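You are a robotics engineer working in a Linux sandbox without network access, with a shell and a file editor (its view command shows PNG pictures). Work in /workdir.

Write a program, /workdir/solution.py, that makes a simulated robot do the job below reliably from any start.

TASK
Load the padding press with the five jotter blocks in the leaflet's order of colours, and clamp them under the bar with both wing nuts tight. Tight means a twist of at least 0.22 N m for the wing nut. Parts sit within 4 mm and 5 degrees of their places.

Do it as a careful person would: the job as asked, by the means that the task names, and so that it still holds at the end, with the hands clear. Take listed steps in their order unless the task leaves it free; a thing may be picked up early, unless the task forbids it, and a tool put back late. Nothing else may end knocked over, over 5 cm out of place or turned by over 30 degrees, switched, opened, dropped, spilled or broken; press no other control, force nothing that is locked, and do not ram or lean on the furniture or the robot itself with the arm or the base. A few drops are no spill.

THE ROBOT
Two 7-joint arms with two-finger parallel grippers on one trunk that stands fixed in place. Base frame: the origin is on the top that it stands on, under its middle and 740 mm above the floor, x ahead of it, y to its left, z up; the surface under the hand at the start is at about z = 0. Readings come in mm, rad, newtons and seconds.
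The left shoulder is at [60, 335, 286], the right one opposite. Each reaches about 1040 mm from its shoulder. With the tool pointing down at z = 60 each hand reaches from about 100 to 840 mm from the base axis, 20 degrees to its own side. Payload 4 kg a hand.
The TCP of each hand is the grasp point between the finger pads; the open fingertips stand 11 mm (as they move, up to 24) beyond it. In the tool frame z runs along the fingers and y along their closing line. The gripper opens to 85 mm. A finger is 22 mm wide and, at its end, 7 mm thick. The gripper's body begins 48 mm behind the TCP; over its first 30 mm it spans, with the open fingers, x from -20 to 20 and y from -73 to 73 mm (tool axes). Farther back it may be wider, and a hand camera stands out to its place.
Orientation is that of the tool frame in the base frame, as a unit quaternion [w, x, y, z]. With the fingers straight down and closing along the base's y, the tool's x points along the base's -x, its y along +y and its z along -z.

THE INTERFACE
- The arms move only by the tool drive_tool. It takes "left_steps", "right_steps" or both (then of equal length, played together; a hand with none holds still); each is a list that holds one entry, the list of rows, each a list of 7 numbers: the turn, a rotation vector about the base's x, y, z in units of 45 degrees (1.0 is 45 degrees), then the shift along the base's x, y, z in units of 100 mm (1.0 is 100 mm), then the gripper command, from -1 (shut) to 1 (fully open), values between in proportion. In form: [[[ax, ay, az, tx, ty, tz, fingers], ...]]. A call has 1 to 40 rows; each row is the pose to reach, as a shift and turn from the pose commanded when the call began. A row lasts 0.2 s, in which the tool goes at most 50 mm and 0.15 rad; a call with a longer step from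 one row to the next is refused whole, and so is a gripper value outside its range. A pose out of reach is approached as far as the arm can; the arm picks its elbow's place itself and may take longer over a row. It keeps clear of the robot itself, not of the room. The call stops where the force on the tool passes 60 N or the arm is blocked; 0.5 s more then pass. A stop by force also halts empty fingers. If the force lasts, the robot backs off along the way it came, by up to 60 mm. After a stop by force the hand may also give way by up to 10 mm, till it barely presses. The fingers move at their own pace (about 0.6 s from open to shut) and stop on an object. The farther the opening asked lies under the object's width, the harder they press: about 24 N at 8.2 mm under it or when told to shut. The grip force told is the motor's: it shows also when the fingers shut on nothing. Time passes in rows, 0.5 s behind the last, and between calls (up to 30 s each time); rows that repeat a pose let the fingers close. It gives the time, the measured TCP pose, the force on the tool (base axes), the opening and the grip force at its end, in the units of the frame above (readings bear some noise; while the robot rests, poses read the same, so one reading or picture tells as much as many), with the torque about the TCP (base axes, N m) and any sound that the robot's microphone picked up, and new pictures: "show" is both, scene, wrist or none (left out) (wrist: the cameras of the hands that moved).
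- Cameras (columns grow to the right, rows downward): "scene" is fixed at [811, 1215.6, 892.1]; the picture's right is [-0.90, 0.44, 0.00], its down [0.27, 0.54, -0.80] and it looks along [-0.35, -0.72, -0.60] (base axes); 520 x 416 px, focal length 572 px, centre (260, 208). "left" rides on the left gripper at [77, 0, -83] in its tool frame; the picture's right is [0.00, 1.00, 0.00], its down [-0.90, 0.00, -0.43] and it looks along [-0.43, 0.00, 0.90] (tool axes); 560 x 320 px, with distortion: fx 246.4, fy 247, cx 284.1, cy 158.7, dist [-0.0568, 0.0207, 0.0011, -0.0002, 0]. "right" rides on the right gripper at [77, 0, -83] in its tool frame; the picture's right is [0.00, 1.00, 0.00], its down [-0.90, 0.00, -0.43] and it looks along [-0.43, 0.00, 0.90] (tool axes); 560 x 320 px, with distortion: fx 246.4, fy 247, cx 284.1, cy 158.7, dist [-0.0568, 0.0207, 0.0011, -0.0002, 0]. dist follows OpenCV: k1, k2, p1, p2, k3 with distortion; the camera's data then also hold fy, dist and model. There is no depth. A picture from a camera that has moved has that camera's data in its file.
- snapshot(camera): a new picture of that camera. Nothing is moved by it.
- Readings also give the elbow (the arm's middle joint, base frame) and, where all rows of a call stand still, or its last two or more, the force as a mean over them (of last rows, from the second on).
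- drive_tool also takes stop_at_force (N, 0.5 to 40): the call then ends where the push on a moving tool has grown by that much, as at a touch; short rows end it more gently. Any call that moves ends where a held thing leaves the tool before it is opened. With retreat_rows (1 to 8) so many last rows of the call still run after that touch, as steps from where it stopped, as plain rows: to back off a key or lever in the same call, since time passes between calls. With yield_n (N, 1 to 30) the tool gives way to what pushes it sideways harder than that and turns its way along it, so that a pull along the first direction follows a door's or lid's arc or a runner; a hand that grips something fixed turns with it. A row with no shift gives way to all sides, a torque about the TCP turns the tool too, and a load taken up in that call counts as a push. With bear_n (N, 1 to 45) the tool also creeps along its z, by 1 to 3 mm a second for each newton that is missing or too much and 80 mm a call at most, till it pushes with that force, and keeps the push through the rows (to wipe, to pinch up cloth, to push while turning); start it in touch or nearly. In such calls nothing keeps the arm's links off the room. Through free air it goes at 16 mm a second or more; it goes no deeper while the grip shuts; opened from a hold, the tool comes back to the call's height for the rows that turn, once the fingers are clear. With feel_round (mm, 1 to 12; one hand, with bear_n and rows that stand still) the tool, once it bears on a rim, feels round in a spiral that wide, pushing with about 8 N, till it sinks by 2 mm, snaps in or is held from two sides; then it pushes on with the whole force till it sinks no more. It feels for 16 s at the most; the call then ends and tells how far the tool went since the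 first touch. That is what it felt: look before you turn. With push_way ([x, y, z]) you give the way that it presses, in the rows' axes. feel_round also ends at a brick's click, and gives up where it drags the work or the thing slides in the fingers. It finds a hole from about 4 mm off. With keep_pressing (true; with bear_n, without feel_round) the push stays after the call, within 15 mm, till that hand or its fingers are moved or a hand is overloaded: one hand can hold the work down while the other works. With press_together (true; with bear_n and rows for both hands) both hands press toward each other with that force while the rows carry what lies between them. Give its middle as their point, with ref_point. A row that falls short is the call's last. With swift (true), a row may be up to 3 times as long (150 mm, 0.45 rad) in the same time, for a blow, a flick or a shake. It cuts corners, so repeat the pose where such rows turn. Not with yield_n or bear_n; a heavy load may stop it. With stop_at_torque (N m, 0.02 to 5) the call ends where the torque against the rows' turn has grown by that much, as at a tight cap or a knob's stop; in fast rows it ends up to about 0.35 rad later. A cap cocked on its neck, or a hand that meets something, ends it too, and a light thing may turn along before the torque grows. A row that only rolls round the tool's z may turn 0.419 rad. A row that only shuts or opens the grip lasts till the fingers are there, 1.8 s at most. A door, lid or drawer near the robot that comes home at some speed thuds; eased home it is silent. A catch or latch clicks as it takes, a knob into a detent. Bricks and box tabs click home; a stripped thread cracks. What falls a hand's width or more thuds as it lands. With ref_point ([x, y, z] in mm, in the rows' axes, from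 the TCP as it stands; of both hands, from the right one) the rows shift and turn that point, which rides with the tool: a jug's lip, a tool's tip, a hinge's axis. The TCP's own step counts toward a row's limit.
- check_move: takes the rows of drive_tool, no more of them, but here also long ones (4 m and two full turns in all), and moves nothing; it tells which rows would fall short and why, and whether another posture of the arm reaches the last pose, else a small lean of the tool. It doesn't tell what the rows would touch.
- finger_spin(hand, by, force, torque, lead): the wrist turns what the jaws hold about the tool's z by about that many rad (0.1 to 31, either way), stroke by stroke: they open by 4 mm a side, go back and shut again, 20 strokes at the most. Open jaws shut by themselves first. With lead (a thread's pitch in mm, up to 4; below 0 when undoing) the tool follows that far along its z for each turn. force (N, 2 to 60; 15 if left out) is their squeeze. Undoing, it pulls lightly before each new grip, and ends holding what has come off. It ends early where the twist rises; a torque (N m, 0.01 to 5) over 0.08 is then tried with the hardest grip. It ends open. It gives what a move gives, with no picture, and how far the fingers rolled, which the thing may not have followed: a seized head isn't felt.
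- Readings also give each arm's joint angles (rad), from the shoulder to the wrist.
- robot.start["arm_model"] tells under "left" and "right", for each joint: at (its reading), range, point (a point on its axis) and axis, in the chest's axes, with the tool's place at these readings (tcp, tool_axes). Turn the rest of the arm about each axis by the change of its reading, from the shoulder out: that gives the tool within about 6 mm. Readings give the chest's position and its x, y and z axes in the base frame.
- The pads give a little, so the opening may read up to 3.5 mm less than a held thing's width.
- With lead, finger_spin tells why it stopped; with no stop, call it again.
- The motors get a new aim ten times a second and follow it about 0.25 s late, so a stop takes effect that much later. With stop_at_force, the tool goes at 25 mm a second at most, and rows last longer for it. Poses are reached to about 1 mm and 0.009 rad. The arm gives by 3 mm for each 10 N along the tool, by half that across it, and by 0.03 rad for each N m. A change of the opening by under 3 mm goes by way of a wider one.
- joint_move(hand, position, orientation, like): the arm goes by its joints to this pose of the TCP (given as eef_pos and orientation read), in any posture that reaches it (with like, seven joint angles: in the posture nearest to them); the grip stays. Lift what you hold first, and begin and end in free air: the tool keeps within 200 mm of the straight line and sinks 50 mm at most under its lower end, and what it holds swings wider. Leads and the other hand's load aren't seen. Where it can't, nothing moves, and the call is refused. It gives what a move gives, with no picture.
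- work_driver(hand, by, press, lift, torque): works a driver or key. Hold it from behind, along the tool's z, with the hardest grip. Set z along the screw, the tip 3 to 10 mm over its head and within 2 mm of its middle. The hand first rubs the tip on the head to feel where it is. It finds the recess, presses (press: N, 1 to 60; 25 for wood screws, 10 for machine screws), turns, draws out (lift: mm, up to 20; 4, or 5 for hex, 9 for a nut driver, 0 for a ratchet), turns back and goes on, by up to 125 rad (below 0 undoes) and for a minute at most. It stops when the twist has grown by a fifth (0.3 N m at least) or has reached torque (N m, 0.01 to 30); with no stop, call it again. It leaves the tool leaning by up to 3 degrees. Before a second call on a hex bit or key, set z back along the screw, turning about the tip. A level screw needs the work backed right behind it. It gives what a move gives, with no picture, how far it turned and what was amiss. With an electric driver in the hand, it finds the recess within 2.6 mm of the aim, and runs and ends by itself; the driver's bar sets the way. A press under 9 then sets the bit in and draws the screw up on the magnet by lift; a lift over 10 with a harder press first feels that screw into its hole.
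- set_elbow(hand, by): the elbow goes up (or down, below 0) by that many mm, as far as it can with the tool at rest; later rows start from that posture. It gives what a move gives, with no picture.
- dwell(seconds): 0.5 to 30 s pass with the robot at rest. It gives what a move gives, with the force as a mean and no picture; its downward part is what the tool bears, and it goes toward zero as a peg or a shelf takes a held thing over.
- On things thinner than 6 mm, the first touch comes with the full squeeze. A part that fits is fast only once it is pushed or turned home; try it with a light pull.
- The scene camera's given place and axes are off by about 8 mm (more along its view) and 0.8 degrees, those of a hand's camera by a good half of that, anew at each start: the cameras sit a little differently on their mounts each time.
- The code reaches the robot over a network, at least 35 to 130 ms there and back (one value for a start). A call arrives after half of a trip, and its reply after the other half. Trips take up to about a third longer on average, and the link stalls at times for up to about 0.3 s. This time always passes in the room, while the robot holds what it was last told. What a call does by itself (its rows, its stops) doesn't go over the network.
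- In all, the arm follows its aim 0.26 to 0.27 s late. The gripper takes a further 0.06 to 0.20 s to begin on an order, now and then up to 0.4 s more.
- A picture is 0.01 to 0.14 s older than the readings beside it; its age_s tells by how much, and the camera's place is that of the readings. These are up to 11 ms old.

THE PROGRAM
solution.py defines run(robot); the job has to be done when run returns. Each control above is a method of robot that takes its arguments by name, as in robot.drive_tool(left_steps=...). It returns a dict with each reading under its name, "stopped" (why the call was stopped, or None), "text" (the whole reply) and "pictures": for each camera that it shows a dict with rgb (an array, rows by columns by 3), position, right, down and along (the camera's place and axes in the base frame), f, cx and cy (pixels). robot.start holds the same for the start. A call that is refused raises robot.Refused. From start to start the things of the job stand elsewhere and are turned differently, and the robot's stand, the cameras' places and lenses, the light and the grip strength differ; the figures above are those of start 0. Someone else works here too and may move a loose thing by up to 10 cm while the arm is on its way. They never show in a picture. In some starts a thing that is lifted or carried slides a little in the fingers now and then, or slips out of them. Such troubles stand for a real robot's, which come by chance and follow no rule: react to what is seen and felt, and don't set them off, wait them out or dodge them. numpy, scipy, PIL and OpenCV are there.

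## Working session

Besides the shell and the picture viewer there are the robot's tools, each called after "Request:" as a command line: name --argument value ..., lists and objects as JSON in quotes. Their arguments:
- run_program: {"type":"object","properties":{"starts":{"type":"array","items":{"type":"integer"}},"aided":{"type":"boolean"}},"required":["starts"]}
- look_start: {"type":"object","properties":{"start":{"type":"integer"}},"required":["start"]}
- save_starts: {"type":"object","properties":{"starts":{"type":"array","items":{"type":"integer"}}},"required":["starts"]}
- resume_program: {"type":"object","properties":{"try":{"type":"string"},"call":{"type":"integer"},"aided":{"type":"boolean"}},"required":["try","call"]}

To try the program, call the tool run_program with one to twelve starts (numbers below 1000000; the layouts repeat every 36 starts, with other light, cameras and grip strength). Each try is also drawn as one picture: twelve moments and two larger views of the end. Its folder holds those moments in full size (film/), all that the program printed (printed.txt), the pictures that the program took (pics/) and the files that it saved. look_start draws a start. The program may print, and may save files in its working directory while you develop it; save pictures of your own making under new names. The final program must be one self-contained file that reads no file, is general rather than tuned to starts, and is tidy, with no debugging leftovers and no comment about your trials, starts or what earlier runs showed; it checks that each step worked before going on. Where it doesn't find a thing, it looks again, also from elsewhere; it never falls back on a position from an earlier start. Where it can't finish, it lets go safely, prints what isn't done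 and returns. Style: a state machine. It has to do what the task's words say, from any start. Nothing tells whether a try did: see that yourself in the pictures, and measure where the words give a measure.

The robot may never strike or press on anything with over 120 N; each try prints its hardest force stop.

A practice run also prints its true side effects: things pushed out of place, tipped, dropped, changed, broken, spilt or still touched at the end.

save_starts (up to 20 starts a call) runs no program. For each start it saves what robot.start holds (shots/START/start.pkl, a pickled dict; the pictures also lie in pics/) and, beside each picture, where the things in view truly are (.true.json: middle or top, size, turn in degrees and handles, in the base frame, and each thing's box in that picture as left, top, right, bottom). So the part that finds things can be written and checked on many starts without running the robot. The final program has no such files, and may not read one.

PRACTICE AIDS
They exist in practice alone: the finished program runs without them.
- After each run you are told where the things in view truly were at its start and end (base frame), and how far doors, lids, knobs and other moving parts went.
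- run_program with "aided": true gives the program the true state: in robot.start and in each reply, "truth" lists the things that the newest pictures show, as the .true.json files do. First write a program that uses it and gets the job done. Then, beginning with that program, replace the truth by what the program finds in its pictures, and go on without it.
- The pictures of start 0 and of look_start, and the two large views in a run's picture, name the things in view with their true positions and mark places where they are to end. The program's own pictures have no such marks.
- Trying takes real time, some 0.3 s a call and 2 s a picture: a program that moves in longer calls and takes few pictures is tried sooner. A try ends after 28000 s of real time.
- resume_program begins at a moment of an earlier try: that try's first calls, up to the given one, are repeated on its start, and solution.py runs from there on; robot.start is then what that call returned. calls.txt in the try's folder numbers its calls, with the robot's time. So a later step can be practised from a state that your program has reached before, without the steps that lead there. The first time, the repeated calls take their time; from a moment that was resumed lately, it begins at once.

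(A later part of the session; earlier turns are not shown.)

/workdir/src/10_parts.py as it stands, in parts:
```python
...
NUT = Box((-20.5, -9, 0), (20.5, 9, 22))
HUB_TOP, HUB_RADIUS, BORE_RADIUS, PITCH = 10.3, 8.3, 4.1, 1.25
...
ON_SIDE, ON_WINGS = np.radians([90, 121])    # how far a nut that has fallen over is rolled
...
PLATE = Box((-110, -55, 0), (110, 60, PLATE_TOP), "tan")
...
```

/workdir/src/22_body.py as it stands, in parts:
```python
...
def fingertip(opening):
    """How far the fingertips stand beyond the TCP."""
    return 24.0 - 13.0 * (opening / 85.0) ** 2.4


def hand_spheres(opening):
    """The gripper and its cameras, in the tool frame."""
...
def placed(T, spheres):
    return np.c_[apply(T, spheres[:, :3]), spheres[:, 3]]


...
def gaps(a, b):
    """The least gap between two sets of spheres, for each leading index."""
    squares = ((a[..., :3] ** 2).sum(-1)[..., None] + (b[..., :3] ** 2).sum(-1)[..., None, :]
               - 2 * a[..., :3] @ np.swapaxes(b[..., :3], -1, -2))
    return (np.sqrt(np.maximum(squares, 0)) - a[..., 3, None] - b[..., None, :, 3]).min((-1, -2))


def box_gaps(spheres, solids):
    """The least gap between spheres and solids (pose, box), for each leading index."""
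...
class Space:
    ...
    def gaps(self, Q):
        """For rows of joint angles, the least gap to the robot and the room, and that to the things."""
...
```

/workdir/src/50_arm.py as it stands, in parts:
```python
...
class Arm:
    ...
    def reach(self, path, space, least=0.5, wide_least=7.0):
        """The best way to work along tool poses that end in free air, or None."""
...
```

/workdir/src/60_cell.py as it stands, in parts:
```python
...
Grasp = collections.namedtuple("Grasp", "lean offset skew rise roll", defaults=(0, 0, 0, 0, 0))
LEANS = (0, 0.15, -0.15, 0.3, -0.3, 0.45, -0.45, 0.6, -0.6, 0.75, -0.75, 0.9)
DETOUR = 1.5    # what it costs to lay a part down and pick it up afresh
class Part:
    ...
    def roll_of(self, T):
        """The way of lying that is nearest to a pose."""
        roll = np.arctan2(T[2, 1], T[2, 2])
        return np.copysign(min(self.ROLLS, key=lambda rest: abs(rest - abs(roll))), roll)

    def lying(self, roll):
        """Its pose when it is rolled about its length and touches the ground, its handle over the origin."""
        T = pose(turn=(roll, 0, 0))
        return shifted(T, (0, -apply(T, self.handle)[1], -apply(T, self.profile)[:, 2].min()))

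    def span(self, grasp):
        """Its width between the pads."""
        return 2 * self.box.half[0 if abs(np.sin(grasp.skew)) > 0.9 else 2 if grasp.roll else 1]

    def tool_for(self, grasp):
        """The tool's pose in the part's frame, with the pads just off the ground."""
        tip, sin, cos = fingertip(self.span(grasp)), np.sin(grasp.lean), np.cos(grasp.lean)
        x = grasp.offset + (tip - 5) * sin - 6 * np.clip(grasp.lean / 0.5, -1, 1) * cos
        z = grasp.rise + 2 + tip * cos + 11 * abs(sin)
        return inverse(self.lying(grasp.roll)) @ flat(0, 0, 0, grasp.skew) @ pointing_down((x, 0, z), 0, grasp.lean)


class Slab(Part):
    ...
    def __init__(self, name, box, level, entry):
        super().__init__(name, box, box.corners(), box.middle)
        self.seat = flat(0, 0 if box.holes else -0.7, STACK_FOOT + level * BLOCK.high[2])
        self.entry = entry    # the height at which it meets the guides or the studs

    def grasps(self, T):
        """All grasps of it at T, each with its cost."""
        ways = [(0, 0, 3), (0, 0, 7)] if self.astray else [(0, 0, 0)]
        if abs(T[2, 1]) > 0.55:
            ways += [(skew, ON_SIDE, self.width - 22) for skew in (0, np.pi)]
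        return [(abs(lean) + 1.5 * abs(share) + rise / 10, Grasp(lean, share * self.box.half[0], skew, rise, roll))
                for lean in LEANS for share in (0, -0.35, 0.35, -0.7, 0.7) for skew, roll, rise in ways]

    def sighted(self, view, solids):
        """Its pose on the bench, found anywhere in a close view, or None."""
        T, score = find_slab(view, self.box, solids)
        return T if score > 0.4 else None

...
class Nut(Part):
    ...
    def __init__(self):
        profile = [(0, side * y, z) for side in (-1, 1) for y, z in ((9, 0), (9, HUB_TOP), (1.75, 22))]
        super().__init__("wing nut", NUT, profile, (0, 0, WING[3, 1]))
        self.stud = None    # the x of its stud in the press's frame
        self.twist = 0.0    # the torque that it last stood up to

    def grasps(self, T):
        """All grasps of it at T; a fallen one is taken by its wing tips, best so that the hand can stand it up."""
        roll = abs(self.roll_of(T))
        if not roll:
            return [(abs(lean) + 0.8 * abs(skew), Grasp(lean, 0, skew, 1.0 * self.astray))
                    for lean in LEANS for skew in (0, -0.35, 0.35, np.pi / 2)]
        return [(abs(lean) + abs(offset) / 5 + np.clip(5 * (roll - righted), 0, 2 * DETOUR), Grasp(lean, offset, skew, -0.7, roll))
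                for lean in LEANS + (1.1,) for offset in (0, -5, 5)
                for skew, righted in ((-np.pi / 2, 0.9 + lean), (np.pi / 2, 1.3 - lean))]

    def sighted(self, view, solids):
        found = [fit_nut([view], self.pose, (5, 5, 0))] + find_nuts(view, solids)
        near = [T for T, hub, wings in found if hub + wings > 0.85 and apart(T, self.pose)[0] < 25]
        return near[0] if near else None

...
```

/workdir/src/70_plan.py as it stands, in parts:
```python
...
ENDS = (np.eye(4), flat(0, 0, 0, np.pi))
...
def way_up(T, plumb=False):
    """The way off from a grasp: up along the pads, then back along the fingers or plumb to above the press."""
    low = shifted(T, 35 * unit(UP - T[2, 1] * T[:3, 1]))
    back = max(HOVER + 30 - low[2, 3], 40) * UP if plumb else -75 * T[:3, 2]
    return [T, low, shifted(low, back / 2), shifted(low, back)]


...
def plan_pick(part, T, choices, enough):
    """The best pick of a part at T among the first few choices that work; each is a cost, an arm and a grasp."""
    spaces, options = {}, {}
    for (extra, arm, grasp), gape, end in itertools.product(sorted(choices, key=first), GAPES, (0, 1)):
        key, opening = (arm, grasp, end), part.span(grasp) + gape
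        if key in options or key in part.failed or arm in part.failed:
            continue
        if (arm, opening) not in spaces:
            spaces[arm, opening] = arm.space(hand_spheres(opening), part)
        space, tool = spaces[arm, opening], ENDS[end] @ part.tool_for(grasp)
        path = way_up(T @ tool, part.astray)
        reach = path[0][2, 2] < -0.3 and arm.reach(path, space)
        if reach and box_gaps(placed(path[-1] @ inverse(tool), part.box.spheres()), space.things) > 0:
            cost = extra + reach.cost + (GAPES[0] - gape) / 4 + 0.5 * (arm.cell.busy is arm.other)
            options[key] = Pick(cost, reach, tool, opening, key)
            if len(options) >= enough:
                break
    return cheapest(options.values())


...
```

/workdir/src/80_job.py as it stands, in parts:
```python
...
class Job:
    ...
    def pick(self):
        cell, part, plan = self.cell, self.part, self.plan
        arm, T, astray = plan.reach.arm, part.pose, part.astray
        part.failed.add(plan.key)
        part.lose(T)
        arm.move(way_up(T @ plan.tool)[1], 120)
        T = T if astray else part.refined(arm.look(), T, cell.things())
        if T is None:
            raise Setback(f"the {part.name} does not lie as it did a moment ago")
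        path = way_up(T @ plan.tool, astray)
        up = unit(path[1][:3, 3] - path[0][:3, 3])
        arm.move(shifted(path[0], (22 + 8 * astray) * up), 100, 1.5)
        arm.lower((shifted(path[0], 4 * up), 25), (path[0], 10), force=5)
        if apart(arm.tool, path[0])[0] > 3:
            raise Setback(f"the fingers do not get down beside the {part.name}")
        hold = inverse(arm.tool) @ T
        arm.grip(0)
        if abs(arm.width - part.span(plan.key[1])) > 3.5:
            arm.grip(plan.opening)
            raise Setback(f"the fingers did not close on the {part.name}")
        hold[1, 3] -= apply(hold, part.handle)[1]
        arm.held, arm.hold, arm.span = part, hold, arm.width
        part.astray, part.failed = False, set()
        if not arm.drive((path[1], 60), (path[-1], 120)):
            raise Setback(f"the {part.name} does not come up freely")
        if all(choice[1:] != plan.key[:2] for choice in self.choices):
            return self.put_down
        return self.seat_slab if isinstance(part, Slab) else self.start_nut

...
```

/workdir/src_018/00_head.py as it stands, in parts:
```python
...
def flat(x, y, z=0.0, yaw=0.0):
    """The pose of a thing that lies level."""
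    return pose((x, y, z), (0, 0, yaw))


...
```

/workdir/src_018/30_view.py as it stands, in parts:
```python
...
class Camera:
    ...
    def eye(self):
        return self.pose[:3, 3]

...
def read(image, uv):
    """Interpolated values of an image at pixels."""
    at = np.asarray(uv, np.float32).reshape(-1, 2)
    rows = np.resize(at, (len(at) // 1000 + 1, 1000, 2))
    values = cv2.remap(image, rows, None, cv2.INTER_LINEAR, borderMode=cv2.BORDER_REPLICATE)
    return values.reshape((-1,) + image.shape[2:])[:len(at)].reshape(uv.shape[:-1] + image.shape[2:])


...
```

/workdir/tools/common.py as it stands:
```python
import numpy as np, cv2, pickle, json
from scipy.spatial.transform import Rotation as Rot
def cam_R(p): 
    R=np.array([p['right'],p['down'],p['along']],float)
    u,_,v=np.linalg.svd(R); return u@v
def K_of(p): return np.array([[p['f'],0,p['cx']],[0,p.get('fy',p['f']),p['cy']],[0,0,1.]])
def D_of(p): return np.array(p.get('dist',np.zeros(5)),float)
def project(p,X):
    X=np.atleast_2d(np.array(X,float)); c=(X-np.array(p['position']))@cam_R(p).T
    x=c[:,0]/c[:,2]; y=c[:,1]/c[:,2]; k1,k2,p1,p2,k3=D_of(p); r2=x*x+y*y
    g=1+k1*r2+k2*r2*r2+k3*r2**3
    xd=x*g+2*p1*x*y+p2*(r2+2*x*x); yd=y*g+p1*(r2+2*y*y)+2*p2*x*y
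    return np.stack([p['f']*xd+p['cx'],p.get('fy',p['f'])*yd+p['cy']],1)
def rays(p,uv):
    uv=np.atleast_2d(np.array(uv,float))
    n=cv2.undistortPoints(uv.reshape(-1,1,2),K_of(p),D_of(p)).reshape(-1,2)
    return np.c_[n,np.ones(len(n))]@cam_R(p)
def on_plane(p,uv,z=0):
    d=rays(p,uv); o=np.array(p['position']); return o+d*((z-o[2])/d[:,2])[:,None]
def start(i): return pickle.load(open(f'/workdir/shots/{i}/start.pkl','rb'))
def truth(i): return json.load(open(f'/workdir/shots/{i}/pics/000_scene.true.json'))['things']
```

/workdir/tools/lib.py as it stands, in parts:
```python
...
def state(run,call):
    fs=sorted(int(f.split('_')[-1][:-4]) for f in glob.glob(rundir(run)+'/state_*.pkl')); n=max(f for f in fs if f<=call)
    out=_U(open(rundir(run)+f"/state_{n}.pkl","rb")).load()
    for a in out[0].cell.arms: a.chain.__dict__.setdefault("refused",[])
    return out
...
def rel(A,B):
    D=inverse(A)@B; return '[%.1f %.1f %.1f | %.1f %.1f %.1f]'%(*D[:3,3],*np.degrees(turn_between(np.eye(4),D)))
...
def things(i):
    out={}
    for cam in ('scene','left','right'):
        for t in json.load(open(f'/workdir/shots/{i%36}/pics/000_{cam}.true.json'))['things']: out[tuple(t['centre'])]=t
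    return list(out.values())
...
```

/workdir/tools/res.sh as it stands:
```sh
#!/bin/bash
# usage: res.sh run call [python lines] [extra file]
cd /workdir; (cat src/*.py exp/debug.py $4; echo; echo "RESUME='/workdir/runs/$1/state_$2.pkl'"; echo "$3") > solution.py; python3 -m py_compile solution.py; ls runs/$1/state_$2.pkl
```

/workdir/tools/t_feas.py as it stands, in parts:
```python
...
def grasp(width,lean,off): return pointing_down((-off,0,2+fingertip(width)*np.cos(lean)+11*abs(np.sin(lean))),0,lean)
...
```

View /workdir/runs/023_start20/film.png

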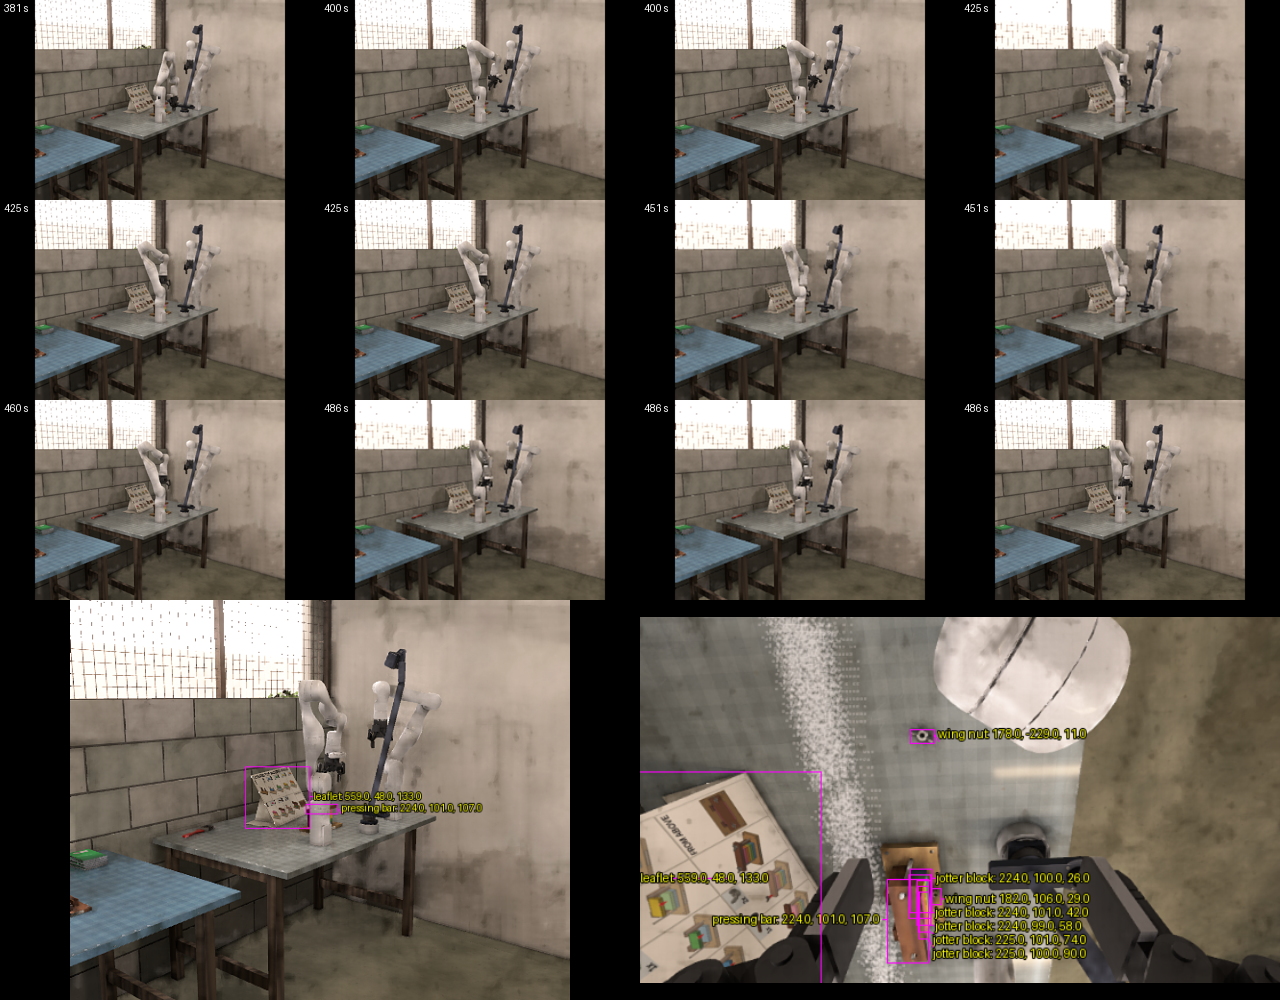

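```bash
cd /workdir && export OMP_NUM_THREADS=1 OPENBLAS_NUM_THREADS=1 && cat tools/lib.py && cat > /tmp/t.py <<'E'
import sys; sys.path.insert(0,'/workdir/tools')
from lib import *
job,_=state('023_start20',209); c=job.cell; part=job.part; T=part.pose
print(rel(c.press,T), rel(np.eye(4),c.press))
for arm in c.arms:
  for gape in (14,7):
    space=arm.space(hand_spheres(part.width+gape),part)
    for skew in (0,-.35,.35,-.7,.7,-1.05,1.05,1.57):
      for lean in LEANS:
        for end in (0,1):
            g=Grasp(lean,0,skew,1.0); tool=ENDS[end]@part.tool_for(g)
            for plumb in (True,False):
                path=way_up(T@tool,plumb)
                hands=np.array([placed(P,space.hand) for P in path])
                a,b=box_gaps(hands,space.things).min(),gaps(hands,space.robot_parts).min()
                if a>-1 and b>0: 
                    r=arm.reach(path,space)
                    print(arm.name,gape,skew,lean,end,plumb,'%.1f %.1f'%(a,b),r and '%.1f'%r.cost)
E
timeout 300 python3 /tmp/t.py | head -60
```

```text
import sys,glob,pickle,json,time; sys.path.insert(0,'/workdir/tools')
from common import start,truth
exec(''.join(open(f).read() for f in sorted(glob.glob('/workdir/src/*.py'))))
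np.set_printoptions(suppress=True,precision=2,linewidth=170)
def save(name,im): cv2.imwrite('/workdir/view/'+name+'.png',np.clip(im,0,255).astype(np.uint8)[...,::-1])
def tile(ims,cols):
    H=max(i.shape[0] for i in ims);W=max(i.shape[1] for i in ims)
    ims=[cv2.copyMakeBorder(np.clip(i,0,255).astype(np.uint8),0,H-i.shape[0],0,W-i.shape[1],cv2.BORDER_CONSTANT) for i in ims]
    while len(ims)%cols: ims.append(np.zeros_like(ims[0]))
    return np.vstack([np.hstack(ims[r:r+cols]) for r in range(0,len(ims),cols)])
def rundir(run): return glob.glob(f'/workdir/runs/{run}')[0]
_S={}
def shots(run):
    if run not in _S: _S[run]=pickle.load(open(rundir(run)+'/shots.pkl','rb'))
    return _S[run]
def shot(run,k):
    s=shots(run)[k]; p=dict(s['picture']); p['rgb']=cv2.imdecode(p['rgb'],cv2.IMREAD_UNCHANGED)
    v=View(p,s['pose'],s['error']); v.hide(s['spheres']); v.pic=p; v.tools=s['tools']; v.holds=s['holds']; v.call=s['call']; return v
class _U(pickle.Unpickler):
    def persistent_load(s,k): return None if k=='robot' else globals()[k]
def state(run,call):
    fs=sorted(int(f.split('_')[-1][:-4]) for f in glob.glob(rundir(run)+'/state_*.pkl')); n=max(f for f in fs if f<=call)
    out=_U(open(rundir(run)+f"/state_{n}.pkl","rb")).load()
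    for a in out[0].cell.arms: a.chain.__dict__.setdefault("refused",[])
    return out
def note(*a): print(*a)
def rel(A,B):
    D=inverse(A)@B; return '[%.1f %.1f %.1f | %.1f %.1f %.1f]'%(*D[:3,3],*np.degrees(turn_between(np.eye(4),D)))
def overlay(v,things,z=3,crop=True):
    im=cv2.resize(np.clip(v.rgb,0,255).astype(np.uint8),None,fx=z,fy=z,interpolation=cv2.INTER_CUBIC); al=[]
    for T,b in things:
        P=edge_marks(v,T,b,2,things)[0]; uv=(v.project(apply(T,P))+.5)*z-.5; al+=list(uv)
        for u in uv: cv2.circle(im,tuple((u*16).round().astype(int)),14,(255,0,0),-1,cv2.LINE_AA,4)
    if not crop or not al: return im
    uv=np.array(al); lo=np.maximum(uv.min(0)-25,0).astype(int); hi=(uv.max(0)+25).astype(int)
    return im[lo[1]:hi[1],lo[0]:hi[0]]
def things(i):
    out={}
    for cam in ('scene','left','right'):
        for t in json.load(open(f'/workdir/shots/{i%36}/pics/000_{cam}.true.json'))['things']: out[tuple(t['centre'])]=t
    return list(out.values())
def all_things(run):
    return things(int(run.split('start')[1]))
PR=json.load(open('/workdir/tools/press_rough.json'))
def press_of(i): x,y,w=PR[str(i%36)]; return flat(x,y,0,np.radians(w))
def start_views(i):
    s=start(i); vs=[View(p,told_pose(p),.025 if c=='scene' else .02) for c,p in s['pictures'].items()]
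    chains={h:Chain(s['arm_model'][h],np.array(s['chest position'])) for h in HANDS}
    sp=np.vstack([MAST]+[np.vstack([pedestal(chains[h]),arm_spheres(chains[h],np.array(s[h+'_joint angles']),hand_spheres(85))[0]]) for h in HANDS])
    for v in vs: v.hide(sp)
    return vs
def true_leaflet(i):
    l=[flat(*t['centre'][:2],0,np.radians(t['yaw']))@flat(0,-92) for t in things(i) if t['name']=='leaflet']
    return l[0] if l else None
def rectified(v,L,s=1.2):
    u,w=np.meshgrid(np.arange(-250,250,1/s),np.arange(320,-20,-1/s)); uv=v.project(apply(L,on_sheet(np.c_[u.ravel(),w.ravel()])))
    im=read(v.rgb,uv); im[~v.shows(uv)]*=.4; return im.reshape(u.shape+(3,))Traceback (most recent call last):
  File "/tmp/t.py", line 4, in <module>
    print(rel(c.press,T), rel(np.eye(4),c.press))
          ~~~^^^^^^^^^^^
  File "/workdir/tools/lib.py", line 28, in rel
    D=inverse(A)@B; return '[%.1f %.1f %.1f | %.1f %.1f %.1f]'%(*D[:3,3],*np.degrees(turn_between(np.eye(4),D)))
      ~~~~~~~~~~^~
ValueError: matmul: Input operand 1 does not have enough dimensions (has 0, gufunc core with signature (n?,k),(k,m?)->(n?,m?) requires 1)
```

```bash
cd /workdir && export OMP_NUM_THREADS=1 OPENBLAS_NUM_THREADS=1 && sed -i 's/T=part.pose$/T=part.pose=flat(182,106.4,17,np.radians(50))/' /tmp/t.py && timeout 300 python3 /tmp/t.py | head -60
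```

```text
[-6.4 -43.0 17.0 | 0.0 0.0 140.1] [225.0 99.9 0.0 | -0.0 -0.0 -90.1]
left 14 -0.7 0.9 1 True -0.6 13.2 None
left 14 -0.7 0.9 1 False -0.6 12.8 None
left 14 -1.05 0.9 1 True -0.6 41.0 None
left 14 -1.05 0.9 1 False -0.6 38.7 None
left 7 -0.7 0.9 1 True -0.4 13.2 None
left 7 -0.7 0.9 1 False -0.4 12.8 None
left 7 -1.05 0.9 1 True -0.4 42.6 None
left 7 -1.05 0.9 1 False -0.4 40.3 None
right 14 -0.7 0.9 1 True -0.6 13.2 None
right 14 -0.7 0.9 1 False -0.6 12.8 None
right 14 -1.05 0.9 1 True -0.6 41.0 None
right 14 -1.05 0.9 1 False -0.6 38.7 None
right 7 -0.7 0.9 1 True -0.4 13.2 None
right 7 -0.7 0.9 1 False -0.4 12.8 None
right 7 -1.05 0.9 1 True -0.4 42.6 None
right 7 -1.05 0.9 1 False -0.4 40.3 None
```

```bash
cd /workdir && export OMP_NUM_THREADS=1 OPENBLAS_NUM_THREADS=1 && python3 - <<'E'
p='src/60_cell.py'; s=open(p).read()
s=s.replace('''    def span(self, grasp):
        """Its width between the pads."""
        return 2 * self.box.half[0 if abs(np.sin(grasp.skew)) > 0.9 else 2 if grasp.roll else 1]

''','')
s=s.replace('''        self.entry = entry    # the height at which it meets the guides or the studs

''','''        self.entry = entry    # the height at which it meets the guides or the studs

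    def spans(self, grasp):
        """Its least and its greatest width between the pads."""
        return [2 * self.box.half[2 if grasp.roll else 1]] * 2

''')
s=s.replace('''        self.twist = 0.0    # the torque that it last stood up to

''','''        self.twist = 0.0    # the torque that it last stood up to

    def spans(self, grasp):
        """Its least and its greatest width between the pads; met askew, it may turn in them."""
        length, sin, cos = 2 * NUT.half[0], abs(np.sin(grasp.skew)), abs(np.cos(grasp.skew))
        most = max(self.width, min(length * sin, (22 + 2 * abs(grasp.offset)) * sin / max(cos, 0.1)))
        return most if grasp.roll else self.width, most

''')
s=s.replace("fingertip(self.span(grasp))","fingertip(self.spans(grasp)[0])")
s=s.replace('''            return [(abs(lean) + 0.8 * abs(skew), Grasp(lean, 0, skew, 1.0 * self.astray))
                    for lean in LEANS for skew in (0, -0.35, 0.35, np.pi / 2)]
''','''            return [(abs(lean) + abs(offset) / 8 + abs(skew) + abs(np.sin(2 * skew)), Grasp(lean, offset, skew, 1.0 * self.astray))
                    for lean in LEANS for offset in (0, -5, 5) for skew in np.radians(range(-75, 91, 15))]
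''')
open(p,'w').write(s)
p='src/70_plan.py'; s=open(p).read()
s=s.replace("part.span(grasp) + gape","round(part.spans(grasp)[1] + gape)")
open(p,'w').write(s)
p='src/80_job.py'; s=open(p).read()
s=s.replace('''        if abs(arm.width - part.span(plan.key[1])) > 3.5:
''','''        least, most = part.spans(plan.key[1])
        if not least - 3.5 < arm.width < most + 3.5:
''')
open(p,'w').write(s)
E
grep -n "span" src/*.py | grep -v spans; cat > /tmp/t.py <<'E'
import sys; sys.path.insert(0,'/workdir/tools')
from lib import *
import builtins
job,_=state('023_start20',209); c=job.cell; part=job.part
rng=np.random.default_rng(0)
def test(T):
    part.pose=T; part.astray=True; part.failed=set(); t=time.process_time()
    others=[(cost,arm,g) for cost,g in part.grasps(T) for arm in c.arms]
    p=plan_pick(part,T,others,8); print(rel(c.press,T), p and (p.key[0].name,np.array(p.key[1]),p.opening,'%.1f'%p.cost),'%.1fs'%(time.process_time()-t)); return p
test(flat(182,106.4,17,np.radians(50)))
n=0
while n<24:
    roll=rng.choice([0,0,ON_SIDE,ON_WINGS]); T=c.press@flat(rng.uniform(-110,110),rng.uniform(-55,60),17,rng.uniform(0,6.3))@part.lying(roll)
    if box_gaps(placed(T,np.array([[0,0,6,8],[17,0,14,3],[-17,0,14,3]])),[s for s in c.things(part) if s[1] is not PLATE])<0: continue
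    n+=1; test(T)
E
timeout 560 python3 /tmp/t.py | head -60
```

```text
src/50_arm.py:26:        self.span = None     # its width between the pads
src/50_arm.py:91:        if self.held and self.width < self.span - 7:
src/80_job.py:262:        arm.held, arm.hold, arm.span = part, hold, arm.width
[-6.4 -43.0 17.0 | 0.0 0.0 140.1] ('right', array([ 0.15,  5.  , -0.79,  1.  ,  0.  ]), 43, '3.3') 4.7s
[-52.1 -36.6 30.0 | 120.9 6.3 3.6] ('right', array([-0.75,  0.  ,  1.57, -0.7 ,  2.11]), 55, '2.5') 0.7s
[22.1 58.2 30.0 | 105.4 -67.8 -38.4] None 0.6s
[-112.8 59.2 26.0 | 89.6 9.5 9.5] ('left', array([ 0.3 ,  0.  ,  1.57, -0.7 ,  1.57]), 55, '3.4') 0.8s
[-25.6 59.7 17.0 | 0.0 0.0 -6.0] ('left', array([0.15, 0.  , 1.57, 1.  , 0.  ]), 55, '1.9') 2.0s
[-3.1 47.3 17.0 | 0.0 0.0 -22.8] ('left', array([ 0.6 ,  5.  , -1.31,  1.  ,  0.  ]), 54, '3.4') 6.5s
[-108.2 -8.3 30.0 | 110.3 56.5 32.0] None 0.8s
[98.8 -2.1 17.0 | 0.0 0.0 -86.5] ('left', array([-0.6 ,  0.  ,  1.31,  1.  ,  0.  ]), 54, '2.8') 5.7s
[-84.7 28.8 17.0 | 0.0 0.0 -25.2] None 6.2s
[-105.1 60.2 26.0 | 89.9 -4.6 -4.6] ('left', array([ 0.75,  0.  ,  1.57, -0.7 ,  1.57]), 55, '4.6') 1.6s
[102.7 -24.3 30.0 | 120.7 -9.4 -5.3] None 0.8s
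[-12.6 52.1 17.0 | 0.0 0.0 14.6] ('left', array([0.45, 0.  , 0.79, 1.  , 0.  ]), 29, '4.3') 3.7s
[-105.3 18.5 30.0 | 6.9 -154.4 -87.3] ('left', array([-0.75, -5.  ,  1.57, -0.7 ,  2.11]), 55, '3.4') 1.6s
[107.7 -38.5 26.0 | 82.0 -43.9 -43.9] None 0.7s
[-60.3 -40.7 17.0 | 0.0 0.0 104.1] ('right', array([ 0.15,  5.  , -0.26,  1.  ,  0.  ]), 32, '2.3') 1.9s
[-24.9 65.1 26.0 | 89.4 12.2 12.2] None 0.7s
[-18.4 -53.7 30.0 | 64.0 -121.4 -68.7] None 0.8s
[33.1 64.7 26.0 | 84.7 35.8 35.8] ('left', array([ 0.9 ,  5.  ,  1.57, -0.7 ,  1.57]), 48, '7.8') 0.9s
[80.3 -48.2 17.0 | 0.0 0.0 137.4] ('left', array([ 0.3 ,  0.  , -0.26,  1.  ,  0.  ]), 32, '2.6') 1.4s
[-2.5 57.3 17.0 | 0.0 0.0 -80.0] ('left', array([0.3, 0. , 0. , 1. , 0. ]), 32, '0.5') 0.6s
[36.9 55.2 17.0 | 0.0 0.0 -25.9] ('left', array([ 0.3 ,  0.  , -0.52,  1.  ,  0.  ]), 32, '1.9') 2.2s
[-83.4 43.6 26.0 | 26.3 -112.7 -112.7] ('left', array([-0.3 ,  0.  ,  1.57, -0.7 ,  1.57]), 55, '0.7') 0.7s
[60.0 57.5 17.0 | -0.0 -0.0 -147.1] ('left', array([0.15, 0.  , 0.52, 1.  , 0.  ]), 32, '1.8') 1.8s
[-94.1 2.5 17.0 | -0.0 -0.0 -91.4] ('left', array([0.9 , 5.  , 1.05, 1.  , 0.  ]), 50, '3.8') 6.3s
[-90.7 -9.6 17.0 | 0.0 0.0 -44.7] None 7.2s
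```

```bash
cd /workdir && export OMP_NUM_THREADS=1 OPENBLAS_NUM_THREADS=1 && python3 - <<'E'
p='src/60_cell.py'; s=open(p).read()
a=s.index('''    def spans(self, grasp):
        """Its least and its greatest width between the pads; met askew''')
b=s.index('''    def sighted(self, view, solids):
        found = [fit_nut''')
s=s[:a]+'''    def spans(self, grasp):
        """Its least and its greatest width between the pads; met askew, it may turn in them."""
        length, sin, cos = 2 * NUT.half[0], abs(np.sin(grasp.skew)), abs(np.cos(grasp.skew))
        wings = min(length * sin, (22 + 2 * abs(grasp.offset)) * sin / max(cos, 0.1))
        if grasp.roll:
            return (length, length) if cos < 0.1 else (HUB_TOP, max(wings, 2 * self.handle[2]))
        return self.width, max(wings, self.width)

    def grasps(self, T):
        """All grasps of it at T; a fallen one is best taken by its wing tips, so that the hand can stand it up."""
        roll, skews = abs(self.roll_of(T)), np.radians(range(-75, 91, 15))
        if roll:
            def ways(lean):
                return ([(np.clip(5 * (roll - righted), 0, 2 * DETOUR), skew, -0.7)
                         for skew, righted in ((-np.pi / 2, 0.9 + lean), (np.pi / 2, 1.3 - lean))]
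                        + [(4 * DETOUR, skew + end, 0) for skew in skews[1:-1:2] for end in (0, np.pi)])
        else:
            def ways(lean):
                return [(abs(skew) + abs(np.sin(2 * skew)), skew, 1.0 * self.astray) for skew in skews]
        return [(cost + abs(lean) + abs(offset) / 6, Grasp(lean, offset, skew, rise, roll))
                for lean in LEANS + (1.1,) for offset in (0, -5, 5) for cost, skew, rise in ways(lean)]

'''+s[b:]
open(p,'w').write(s)
E
timeout 560 python3 /tmp/t.py | grep -v '| -\?0.0 -\?0.0' | head -60
```

```text
[-52.1 -36.6 30.0 | 120.9 6.3 3.6] ('right', array([-0.75,  0.  ,  1.57, -0.7 ,  2.11]), 55, '2.5') 0.7s
[22.1 58.2 30.0 | 105.4 -67.8 -38.4] ('left', array([0.6 , 0.  , 3.14, 0.  , 2.11]), 39, '8.6') 2.3s
[-112.8 59.2 26.0 | 89.6 9.5 9.5] ('left', array([ 0.3 ,  0.  ,  1.57, -0.7 ,  1.57]), 55, '3.4') 1.0s
[-108.2 -8.3 30.0 | 110.3 56.5 32.0] None 4.3s
[-105.1 60.2 26.0 | 89.9 -4.6 -4.6] ('left', array([ 0.75,  0.  ,  1.57, -0.7 ,  1.57]), 55, '4.6') 1.6s
[102.7 -24.3 30.0 | 120.7 -9.4 -5.3] ('left', array([ 0.15,  0.  , -1.05,  0.  ,  2.11]), 50, '6.7') 1.6s
[-105.3 18.5 30.0 | 6.9 -154.4 -87.3] ('left', array([-0.75, -5.  ,  1.57, -0.7 ,  2.11]), 55, '3.2') 2.3s
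[107.7 -38.5 26.0 | 82.0 -43.9 -43.9] ('left', array([0.15, 0.  , 0.  , 0.  , 1.57]), 46, '7.0') 1.6s
[-24.9 65.1 26.0 | 89.4 12.2 12.2] ('left', array([0.3 , 0.  , 1.05, 0.  , 1.57]), 50, '6.6') 2.0s
[-18.4 -53.7 30.0 | 64.0 -121.4 -68.7] ('right', array([0.15, 0.  , 0.52, 0.  , 2.11]), 46, '6.9') 2.1s
[33.1 64.7 26.0 | 84.7 35.8 35.8] ('left', array([0.3 , 0.  , 1.05, 0.  , 1.57]), 50, '6.5') 1.9s
[-83.4 43.6 26.0 | 26.3 -112.7 -112.7] ('left', array([-0.3 ,  0.  ,  1.57, -0.7 ,  1.57]), 55, '0.7') 0.6s
```

```bash
cd /workdir && sed -i 's/arm.held, arm.hold, arm.span = part, hold, arm.width/arm.held, arm.hold, arm.span = part, hold, min(arm.width, part.width)/' src/80_job.py && sed -i 's/# its width between the pads/# the least width that it may have between the pads/' src/50_arm.py && tools/res.sh 018_start20 199 "STOP=7; MOST_SETBACKS=12; DROPS.update(n=5, spread=(130,70), centre=(0,-110), tilt=0.4)" exp/inject.py
```

```text
runs/018_start20/state_199.pkl
```

Request:
resume_program --try "018_start20" --call 199 --aided true

```text
start 20: the program ran to its end; ended at 1582 s after 382 calls; force stops 0; side effects: none; picture: runs/024_start20/film.png
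truly, at the start (base frame, mm): jotter block middle [379.0, 332.0, 8.0], turned 3.0 degrees; jotter block middle [207.0, 428.0, 8.0], turned 50.0 degrees; jotter block middle [472.0, 435.0, 8.0], turned -11.0 degrees; jotter block middle [334.0, 222.0, 8.0], turned -90.0 degrees; pressing bar middle [347.0, -268.0, 9.0], turned -105.0 degrees; leaflet middle [559.0, 48.0, 133.0], turned -77.0 degrees; paint brush middle [655.0, 550.0, 8.0], turned -78.0 degrees
truly, at the end (base frame, mm): jotter block middle [224.0, 100.0, 26.0], turned -90.0 degrees; jotter block middle [224.0, 101.0, 42.0], turned 89.0 degrees; jotter block middle [226.0, 101.0, 74.0], turned -90.0 degrees; jotter block middle [226.0, 100.0, 90.0], turned -90.0 degrees; pressing bar middle [225.0, 101.0, 107.0], turned -90.0 degrees; wing nut middle [225.0, 180.0, 133.0], turned 143.0 degrees; leaflet middle [559.0, 48.0, 133.0], turned -77.0 degrees
Setback: let go on purpose.
Setback: the fingers do not get down beside the wing nut.
Setback: the fingers did not close on the wing nut.
Setback: let go on purpose.
Setback: let go on purpose.
Setback: the right hand falls short of its aim.
Setback: the wing nut is not where it was seen.
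Setback: let go on purpose.
Setback: the wing nut does not lie as it did a moment ago.
Setback: let go on purpose.
Setback: the fingers do not get down beside the wing nut.
Setback: the fingers do not get down beside the wing nut.
cpu 385 calls 581
```

```bash
cd /workdir && grep -v '^  #\|^known\|take_stock\|TRUTH jotter\|TRUTH press' runs/024_start20/log.txt | cut -c1-160 | head -120
```

```text
== start_nut  call 199  t 383 wing nut
INJECT wing nut [19.5 -113.9 152.1 | 15.9 3.8 -84.0]
SETBACK let go on purpose
== back_off  call 201  t 397 wing nut
== search  call 202  t 400 wing nut
TRUTH wing nut [178.0, -229.0, 11.0] in press [328.98 -46.25  11.  ] yaw 154.0 tilt 0
TRUTH wing nut [147.0, 67.0, 9.0] in press [ 33.05 -77.95   9.  ] yaw 179.0 tilt 90
located [147.6 77.2 8.0 | 88.1 -8.8 5.1] 0.63 False [0.37 0.4  0.63]
located [146.7 77.4 8.6 | 86.6 -13.0 14.2] 0.59 True [0.5  0.59 0.59]
found [146.5 77.5 9.0 | 90.0 0.9 0.9] True
== plan_fetch  call 208  t 421 wing nut
plan wing nut left 0.15 -5 -0.5235987755982988 0 1.5707963267948966 0 10.2 46
== approach  call 208  t 421 wing nut
== pick  call 211  t 444 wing nut
SETBACK the fingers do not get down beside the wing nut
== back_off  call 216  t 451 wing nut
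== search  call 217  t 454 wing nut
located [146.4 76.7 8.6 | 84.3 -7.3 10.6] 0.63 False [0.32 0.6  0.63]
located [146.4 77.8 8.1 | 86.3 -10.4 14.0] 0.59 True [0.48 0.58 0.59]
found [146.2 77.8 9.0 | 90.0 2.2 2.2] True
== plan_fetch  call 223  t 472 wing nut
plan wing nut right 0.3 0 3.141592653589793 0 1.5707963267948966 0 10.4 46
== approach  call 223  t 472 wing nut
== pick  call 228  t 493 wing nut
== put_down  call 233  t 501 wing nut
put down at [294.6 -112.8 7.0 | 0.0 78.3 162.1]
== search  call 240  t 519 wing nut
TRUTH wing nut [287.0, -80.0, 9.0] in press [179.72  62.4    9.  ] yaw 3.0 tilt 90
located [287.4 -90.3 7.3 | -23.3 112.2 124.4] 0.63 False [0.28 0.31 0.63]
located [287.4 -90.4 7.6 | -21.9 115.7 123.7] 0.50 True [0.38 0.49 0.5 ]
found [287.2 -90.4 9.0 | 3.8 -125.5 -125.5] True
== plan_fetch  call 246  t 536 wing nut
plan wing nut right 0.45 0 -1.5707963267948966 -0.7 1.5707963267948966 0 3.9 55
== approach  call 246  t 536 wing nut
== pick  call 248  t 556 wing nut
SETBACK the fingers did not close on the wing nut
== back_off  call 253  t 564 wing nut
== search  call 254  t 567 wing nut
TRUTH wing nut [318.0, -86.0, 9.0] in press [185.65  93.41   9.  ] yaw -29.0 tilt 90
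located [312.4 -95.2 9.5 | 49.7 109.8 122.8] 0.63 False [0.36 0.39 0.63]
located [312.8 -94.9 8.2 | 50.1 108.4 123.8] 0.60 True [0.4 0.6 0.6]
found [313.0 -95.1 9.0 | 29.2 110.7 110.7] True
== plan_fetch  call 259  t 580 wing nut
plan wing nut right -0.3 0 1.5707963267948966 -0.7 1.5707963267948966 0 2.5 55
== approach  call 259  t 580 wing nut
== pick  call 261  t 592 wing nut
== put_down  call 266  t 601 wing nut
put down at [339.6 -102.8 1.3 | 0.0 13.5 179.5]
== search  call 273  t 624 wing nut
TRUTH wing nut [339.0, -103.0, 11.0] in press [202.6  114.45  11.  ] yaw 13.0 tilt 0
located [338.5 -100.8 -1.0 | 9.9 4.1 4.8] 0.62 False [0.26 0.43 0.62]
located [337.9 -101.7 0.3 | 9.2 7.2 26.2] 0.60 True [0.44 0.59 0.6 ]
found [340.4 -103.7 0.0 | 0.0 0.0 26.8] False
== plan_fetch  call 279  t 638 wing nut
plan wing nut right 0 0 0 0 0 1 0.8 32
== approach  call 279  t 638 wing nut
hover [-0.5 1.4 0.0 | 0.0 0.0 -11.7]
== plan_fetch  call 282  t 651 wing nut
plan wing nut right 0 0 0 0 0 1 0.5 32
== approach  call 282  t 651 wing nut
hover [0.4 -0.0 0.0 | 0.0 0.0 -1.7]
== pick  call 285  t 659 wing nut
refined [-0.2 -0.2 0.0 | 0.0 0.0 1.2] 0.80 0.49
== start_nut  call 292  t 669 wing nut
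INJECT wing nut [-94.1 -178.2 205.6 | 37.1 45.3 -79.7]
SETBACK let go on purpose
== back_off  call 298  t 696 wing nut
== search  call 298  t 696 wing nut
TRUTH wing nut [107.0, 214.0, 11.0] in press [-113.85 -118.29   11.  ] yaw -123.0 tilt 0
located [106.1 213.0 1.2 | -6.1 0.8 50.0] 0.68 False [0.26 0.39 0.68]
located [106.4 213.3 -0.4 | 0.1 4.7 60.4] 0.65 True [0.16 0.65 0.65]
found [107.5 213.9 0.0 | 0.0 0.0 60.5] False
== plan_fetch  call 309  t 734 wing nut
plan wing nut right 0 0 0 0 0 0 2.5 32
== approach  call 309  t 734 wing nut
hover [-1.0 0.2 0.0 | 0.0 0.0 -1.7]
== pick  call 313  t 760 wing nut
refined [0.6 0.2 0.0 | 0.0 0.0 -1.0] 0.76 0.47
== start_nut  call 319  t 769 wing nut
INJECT wing nut [-26.5 -76.0 179.8 | -19.8 -8.5 -156.0]
SETBACK let go on purpose
== back_off  call 322  t 788 wing nut
== search  call 322  t 788 wing nut
TRUTH wing nut [127.0, 329.0, 11.0] in press [-228.9   -98.56   11.  ] yaw -79.0 tilt 0
located [127.4 326.8 0.3 | -4.4 2.1 89.4] 0.51 False [0.32 0.39 0.51]
located [127.7 328.3 -0.0 | -1.0 2.3 117.7] 0.65 False [0.18 0.34 0.65]
located [127.4 328.9 -0.5 | 2.1 0.5 117.4] 0.64 False [0.23 0.23 0.64]
located [127.2 328.5 -0.4 | 0.1 -0.1 117.5] 0.59 True [0.26 0.27 0.59]
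found [127.2 328.5 0.0 | 0.0 0.0 117.5] False
== plan_fetch  call 337  t 826 wing nut
plan wing nut right -0.45 0 1.0471975511965976 0.0 0.0 0 6.7 50
== approach  call 337  t 826 wing nut
hover [-0.9 -1.0 0.0 | 0.0 0.0 -17.5]
== plan_fetch  call 343  t 855 wing nut
plan wing nut right -0.3 0 1.3089969389957472 0.0 0.0 0 5.8 54
== approach  call 343  t 855 wing nut
hover [0.8 1.1 0.0 | 0.0 0.0 0.8]
== pick  call 346  t 872 wing nut
SETBACK the right hand falls short of its aim
== back_off  call 349  t 876 wing nut
== search  call 350  t 878 wing nut
located [125.3 328.9 -0.7 | 7.6 -0.3 98.0] 0.64 False [0.28 0.4  0.64]
located [127.1 329.8 -0.8 | 4.0 -5.0 81.2] 0.61 True [0.22 0.26 0.61]
found [126.8 328.2 0.0 | 0.0 0.0 81.3] False
== plan_fetch  call 358  t 894 wing nut
plan wing nut left -0.75 0 1.5707963267948966 0.0 0.0 0 6.5 55
== approach  call 358  t 894 wing nut
SETBACK the wing nut is not where it was seen
== back_off  call 361  t 914 wing nut
== search  call 362  t 917 wing nut
located [127.0 328.4 -0.4 | -0.5 4.1 85.4] 0.66 False [0.28 0.28 0.66]
located [127.4 328.3 0.0 | -0.8 2.9 118.8] 0.60 True [0.2  0.22 0.6 ]
found [127.6 328.9 0.0 | 0.0 0.0 118.8] False
== plan_fetch  call 367  t 939 wing nut
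plan wing nut right -0.45 0 1.0471975511965976 0.0 0.0 0 6.6 50
== approach  call 367  t 939 wing nut
hover [-0.0 0.8 0.0 | 0.0 0.0 -29.2]
== plan_fetch  call 373  t 968 wing nut
plan wing nut right -0.45 0 1.5707963267948966 0.0 0.0 0 5.6 55
== approach  call 373  t 968 wing nut
```

```bash
cd /workdir && grep -v '^  #\|^known\|take_stock\|TRUTH jotter\|TRUTH press' runs/024_start20/log.txt | cut -c1-150 | tail -n +121 | grep -v "== back_off\|== plan_fetch\|located" | sed 's/\([0-9]\.[0-9][0-9]\)[0-9]*/\1/g' | head -90; sed -n '/== pick  call 211/,/== search/p;/== pick  call 248/,/== search/p;/== pick  call 346/,/== search/p' runs/024_start20/log.txt | cut -c1-220
```

```text
hover [0.3 -0.6 0.0 | 0.0 0.0 9.8]
plan wing nut right -0.45 0 1.30 0.0 0.0 0 6.0 54
== approach  call 376  t 990 wing nut
hover [-0.4 -0.2 0.0 | 0.0 0.0 1.7]
== pick  call 379  t 1009 wing nut
refined [0.2 0.8 0.0 | 0.0 0.0 2.1] 0.58 0.27
== put_down  call 386  t 1018 wing nut
put down at [70.1 150.2 0.0 | 0.0 0.0 135.0]
plan wing nut right 0 0 0 0 0 1 0.7 32
== approach  call 394  t 1036 wing nut
TRUTH wing nut [71.0, 149.0, 11.0] in press [ -48.77 -154.14   11.  ] yaw -48.0 tilt 0
hover [-0.9 0.2 0.0 | 0.0 0.0 -1.7]
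== pick  call 399  t 1051 wing nut
refined [-0.2 0.4 0.0 | 0.0 0.0 -0.5] 0.81 0.58
== start_nut  call 405  t 1060 wing nut
INJECT wing nut [235.1 -11.3 193.4 | 15.0 -0.6 -3.3]
SETBACK let go on purpose
== search  call 408  t 1073 wing nut
TRUTH wing nut [417.0, -130.0, 9.0] in press [229.42 192.51   9.  ] yaw 92.0 tilt 90
found [406.2 -130.1 9.0 | 68.6 70.3 70.3] True
plan wing nut right 0 0 1.57 -0.7 1.57 0 3.7 55
== approach  call 414  t 1090 wing nut
== pick  call 416  t 1103 wing nut
== put_down  call 421  t 1112 wing nut
put down at [339.6 -107.4 3.9 | 0.0 40.2 175.5]
== search  call 427  t 1134 wing nut
TRUTH wing nut [341.0, -110.0, 11.0] in press [209.6  116.47  11.  ] yaw 168.0 tilt 0
found [341.4 -110.3 0.0 | 0.0 0.0 174.3] False
plan wing nut right 0 0 0 0 0 0 1.1 32
== approach  call 434  t 1152 wing nut
hover [0.0 -0.6 0.0 | 0.0 0.0 -5.8]
== pick  call 438  t 1166 wing nut
TRUTH wing nut [405.0, -86.0, 11.0] in press [185.45 180.41  11.  ] yaw 168.0 tilt 0
refined [1.4 4.4 0.0 | 0.0 0.0 -1.5] 0.07 0.04
SETBACK the wing nut does not lie as it did a moment ago
== search  call 441  t 1171 wing nut
TRUTH wing nut [433.0, -74.0, 11.0] in press [173.38 208.38  11.  ] yaw 168.0 tilt 0
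found [432.8 -73.0 0.0 | 0.0 0.0 156.3] False
plan wing nut right 0 0 0 0 0 1 1.2 32
== approach  call 446  t 1180 wing nut
hover [0.4 0.7 0.0 | 0.0 0.0 11.7]
plan wing nut right 0 0 0 0 0 1 0.5 32
== approach  call 449  t 1196 wing nut
hover [0.0 0.6 0.0 | 0.0 0.0 -0.0]
== pick  call 452  t 1204 wing nut
refined [-0.4 -0.8 0.0 | 0.0 0.0 -0.0] 0.78 0.56
== start_nut  call 459  t 1214 wing nut
INJECT wing nut [43.3 -61.1 164.5 | -17.1 24.8 -67.5]
SETBACK let go on purpose
== search  call 464  t 1226 wing nut
TRUTH wing nut [153.0, 62.0, 9.0] in press [ 38.04 -71.94   9.  ] yaw -49.0 tilt 90
found [161.7 68.3 9.0 | 83.1 -40.8 -40.8] True
plan wing nut right 0.15 -5 0.52 0 1.57 0 9.6 46
== approach  call 472  t 1249 wing nut
== pick  call 474  t 1262 wing nut
SETBACK the fingers do not get down beside the wing nut
== search  call 480  t 1272 wing nut
found [161.2 69.6 9.0 | 83.7 -39.1 -39.1] True
plan wing nut right 0 0 0.52 0 1.57 0 8.8 46
== approach  call 487  t 1289 wing nut
== pick  call 489  t 1302 wing nut
SETBACK the fingers do not get down beside the wing nut
== search  call 495  t 1312 wing nut
found [160.1 69.1 9.0 | 84.1 -37.9 -37.9] True
plan wing nut right -0.15 0 0.52 0 1.57 0 9.2 46
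== approach  call 502  t 1330 wing nut
== pick  call 504  t 1341 wing nut
== put_down  call 509  t 1351 wing nut
put down at [35.0 140.5 7.8 | 28.7 -69.4 -119.7]
== search  call 517  t 1369 wing nut
TRUTH wing nut [13.0, 155.0, 8.0] in press [ -54.63 -212.15    8.  ] yaw -99.0 tilt 122
found [21.3 154.3 13.0 | 84.2 -100.8 -57.0] True
plan wing nut right -0.75 0 1.57 -0.7 2.11 0 4.3 55
== approach  call 522  t 1386 wing nut
== pick  call 529  t 1417 wing nut
== put_down  call 534  t 1426 wing nut
put down at [340.0 94.9 2.7 | 0.0 26.9 178.0]
== search  call 548  t 1486 wing nut
TRUTH wing nut [341.0, 93.0, 11.0] in press [  6.6  115.99  11.  ] yaw -179.0 tilt 0
found [340.7 92.4 0.0 | 0.0 0.0 15.3] False
plan wing nut right 0 0 0 0 0 1 1.0 32
== approach  call 557  t 1511 wing nut
hover [0.8 0.6 0.0 | 0.0 0.0 -14.0]
plan wing nut right 0 0 0 0 0 1 0.5 32
== approach  call 560  t 1525 wing nut
hover [0.4 0.4 0.0 | 0.0 0.0 -0.8]
== pick  call 563  t 1532 wing nut
refined [-0.2 0.2 0.0 | 0.0 0.0 1.0] 0.86 0.54
== start_nut  call 569  t 1540 wing nut
engage 122.8 122.8 121.2 121.2 [ 4.7  1.1 -5.7]
== pick  call 211  t 444 wing nut
  #212 446.1 drive l [144.1  63.5  62.2] F [-0.3  0.3  0.1] M [-0.03  0.04 -0.02] w 45.9   
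  #213 447.0 drive l [143.5  62.6  56.6] F [ 0.3 -0.3 -0.1] M [-0.03  0.08 -0.03] w 45.9   
  #214 448.8 drive l [142.4  62.8  40.5] F [-1.1 -0.1  1.8] M [-0.06 -0.16  0.03] w 45.9  stopped in row 6 (left hand): the force on the tool changed by as much as was asked 
  #215 449.9 drive l [142.7  62.5  40.2] F [-0.9 -0.3  1.3] M [-0.01 -0.16 -0.05] w 45.9  stopped in row 2 (left hand): the force on the tool changed by as much as was asked 
  #216 450.9 drive l [142.9  63.   40.9] F [-0.9  0.3  1.4] M [-0.07 -0.12  0.  ] w 45.9  stopped in row 2 (left hand): the force on the tool changed by as much as was asked 
SETBACK the fingers do not get down beside the wing nut
== back_off  call 216  t 451 wing nut
  #217 453.6 drive l [153.3  58.2 149. ] F [-0.7 -0.8  0.4] M [0.03 0.01 0.  ] w 45.9   
== take_stock  call 217  t 454 wing nut
== search  call 217  t 454 wing nut
== pick  call 248  t 556 wing nut
  #249 558.2 drive r [287.  -73.   60.5] F [-0.2  0.7  0.8] M [ 0.03 -0.06  0.  ] w 55.0   
  #250 559.0 drive r [285.9 -72.   55.6] F [-0.5 -0.4 -0.3] M [ 0.01 -0.04 -0.01] w 55.0   
  #251 561.4 drive r [284.9 -71.4  26.5] F [ 0.  -0.1  0. ] M [0.03 0.   0.02] w 55.0   
  #252 562.9 drive r [285.4 -71.3  26.9] F [-1.2  0.3  3.2] M [-0.02  0.01 -0.02] w 16.7   
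  #253 564.1 drive r [285.5 -71.2  25.6] F [ 0.1 -0.5 -0.1] M [-0.01  0.01  0.02] w 55.7   
SETBACK the fingers did not close on the wing nut
== back_off  call 253  t 564 wing nut
  #254 566.8 drive r [282.5 -38.5 129.8] F [1.2 0.  0.8] M [-0.02  0.03 -0.01] w 55.7   
== take_stock  call 254  t 567 wing nut
== search  call 254  t 567 wing nut
== pick  call 346  t 872 wing nut
  #347 874.4 drive r [143.3 327.1 107.2] F [-0.2 -0.9 -0.3] M [ 0.03 -0.01  0.02] w 54.3   right hand out of reach, approached as far as the arm can: row 2 (row 2: the arm would meet the robot's body; short by 8.0 mm and
  #348 875.3 drive r [143.6 327.  106.5] F [-0.2 -0.2  0.7] M [0.02 0.01 0.01] w 54.3   right hand out of reach, approached as far as the arm can: row 1 (row 1: the arm would meet the robot's body; short by 24.0 mm and 0
  #349 876.1 drive r [143.6 327.1 106.6] F [-0.5 -0.2  0.1] M [0.   0.   0.05] w 54.3   right hand out of reach, approached as far as the arm can: row 1 (row 1: the arm would meet the robot's body; short by 23.0 mm and 0
SETBACK the right hand falls short of its aim
== back_off  call 349  t 876 wing nut
  #350 877.6 drive r [144.4 326.4 125.3] F [-0.4  0.2 -0.3] M [-0.04  0.01  0.02] w 54.3   right hand out of reach, approached as far as the arm can: row 4 (row 4: the arm would meet the other arm; short by 8.0 mm and 0.
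== take_stock  call 350  t 878 wing nut
== search  call 350  t 878 wing nut
```

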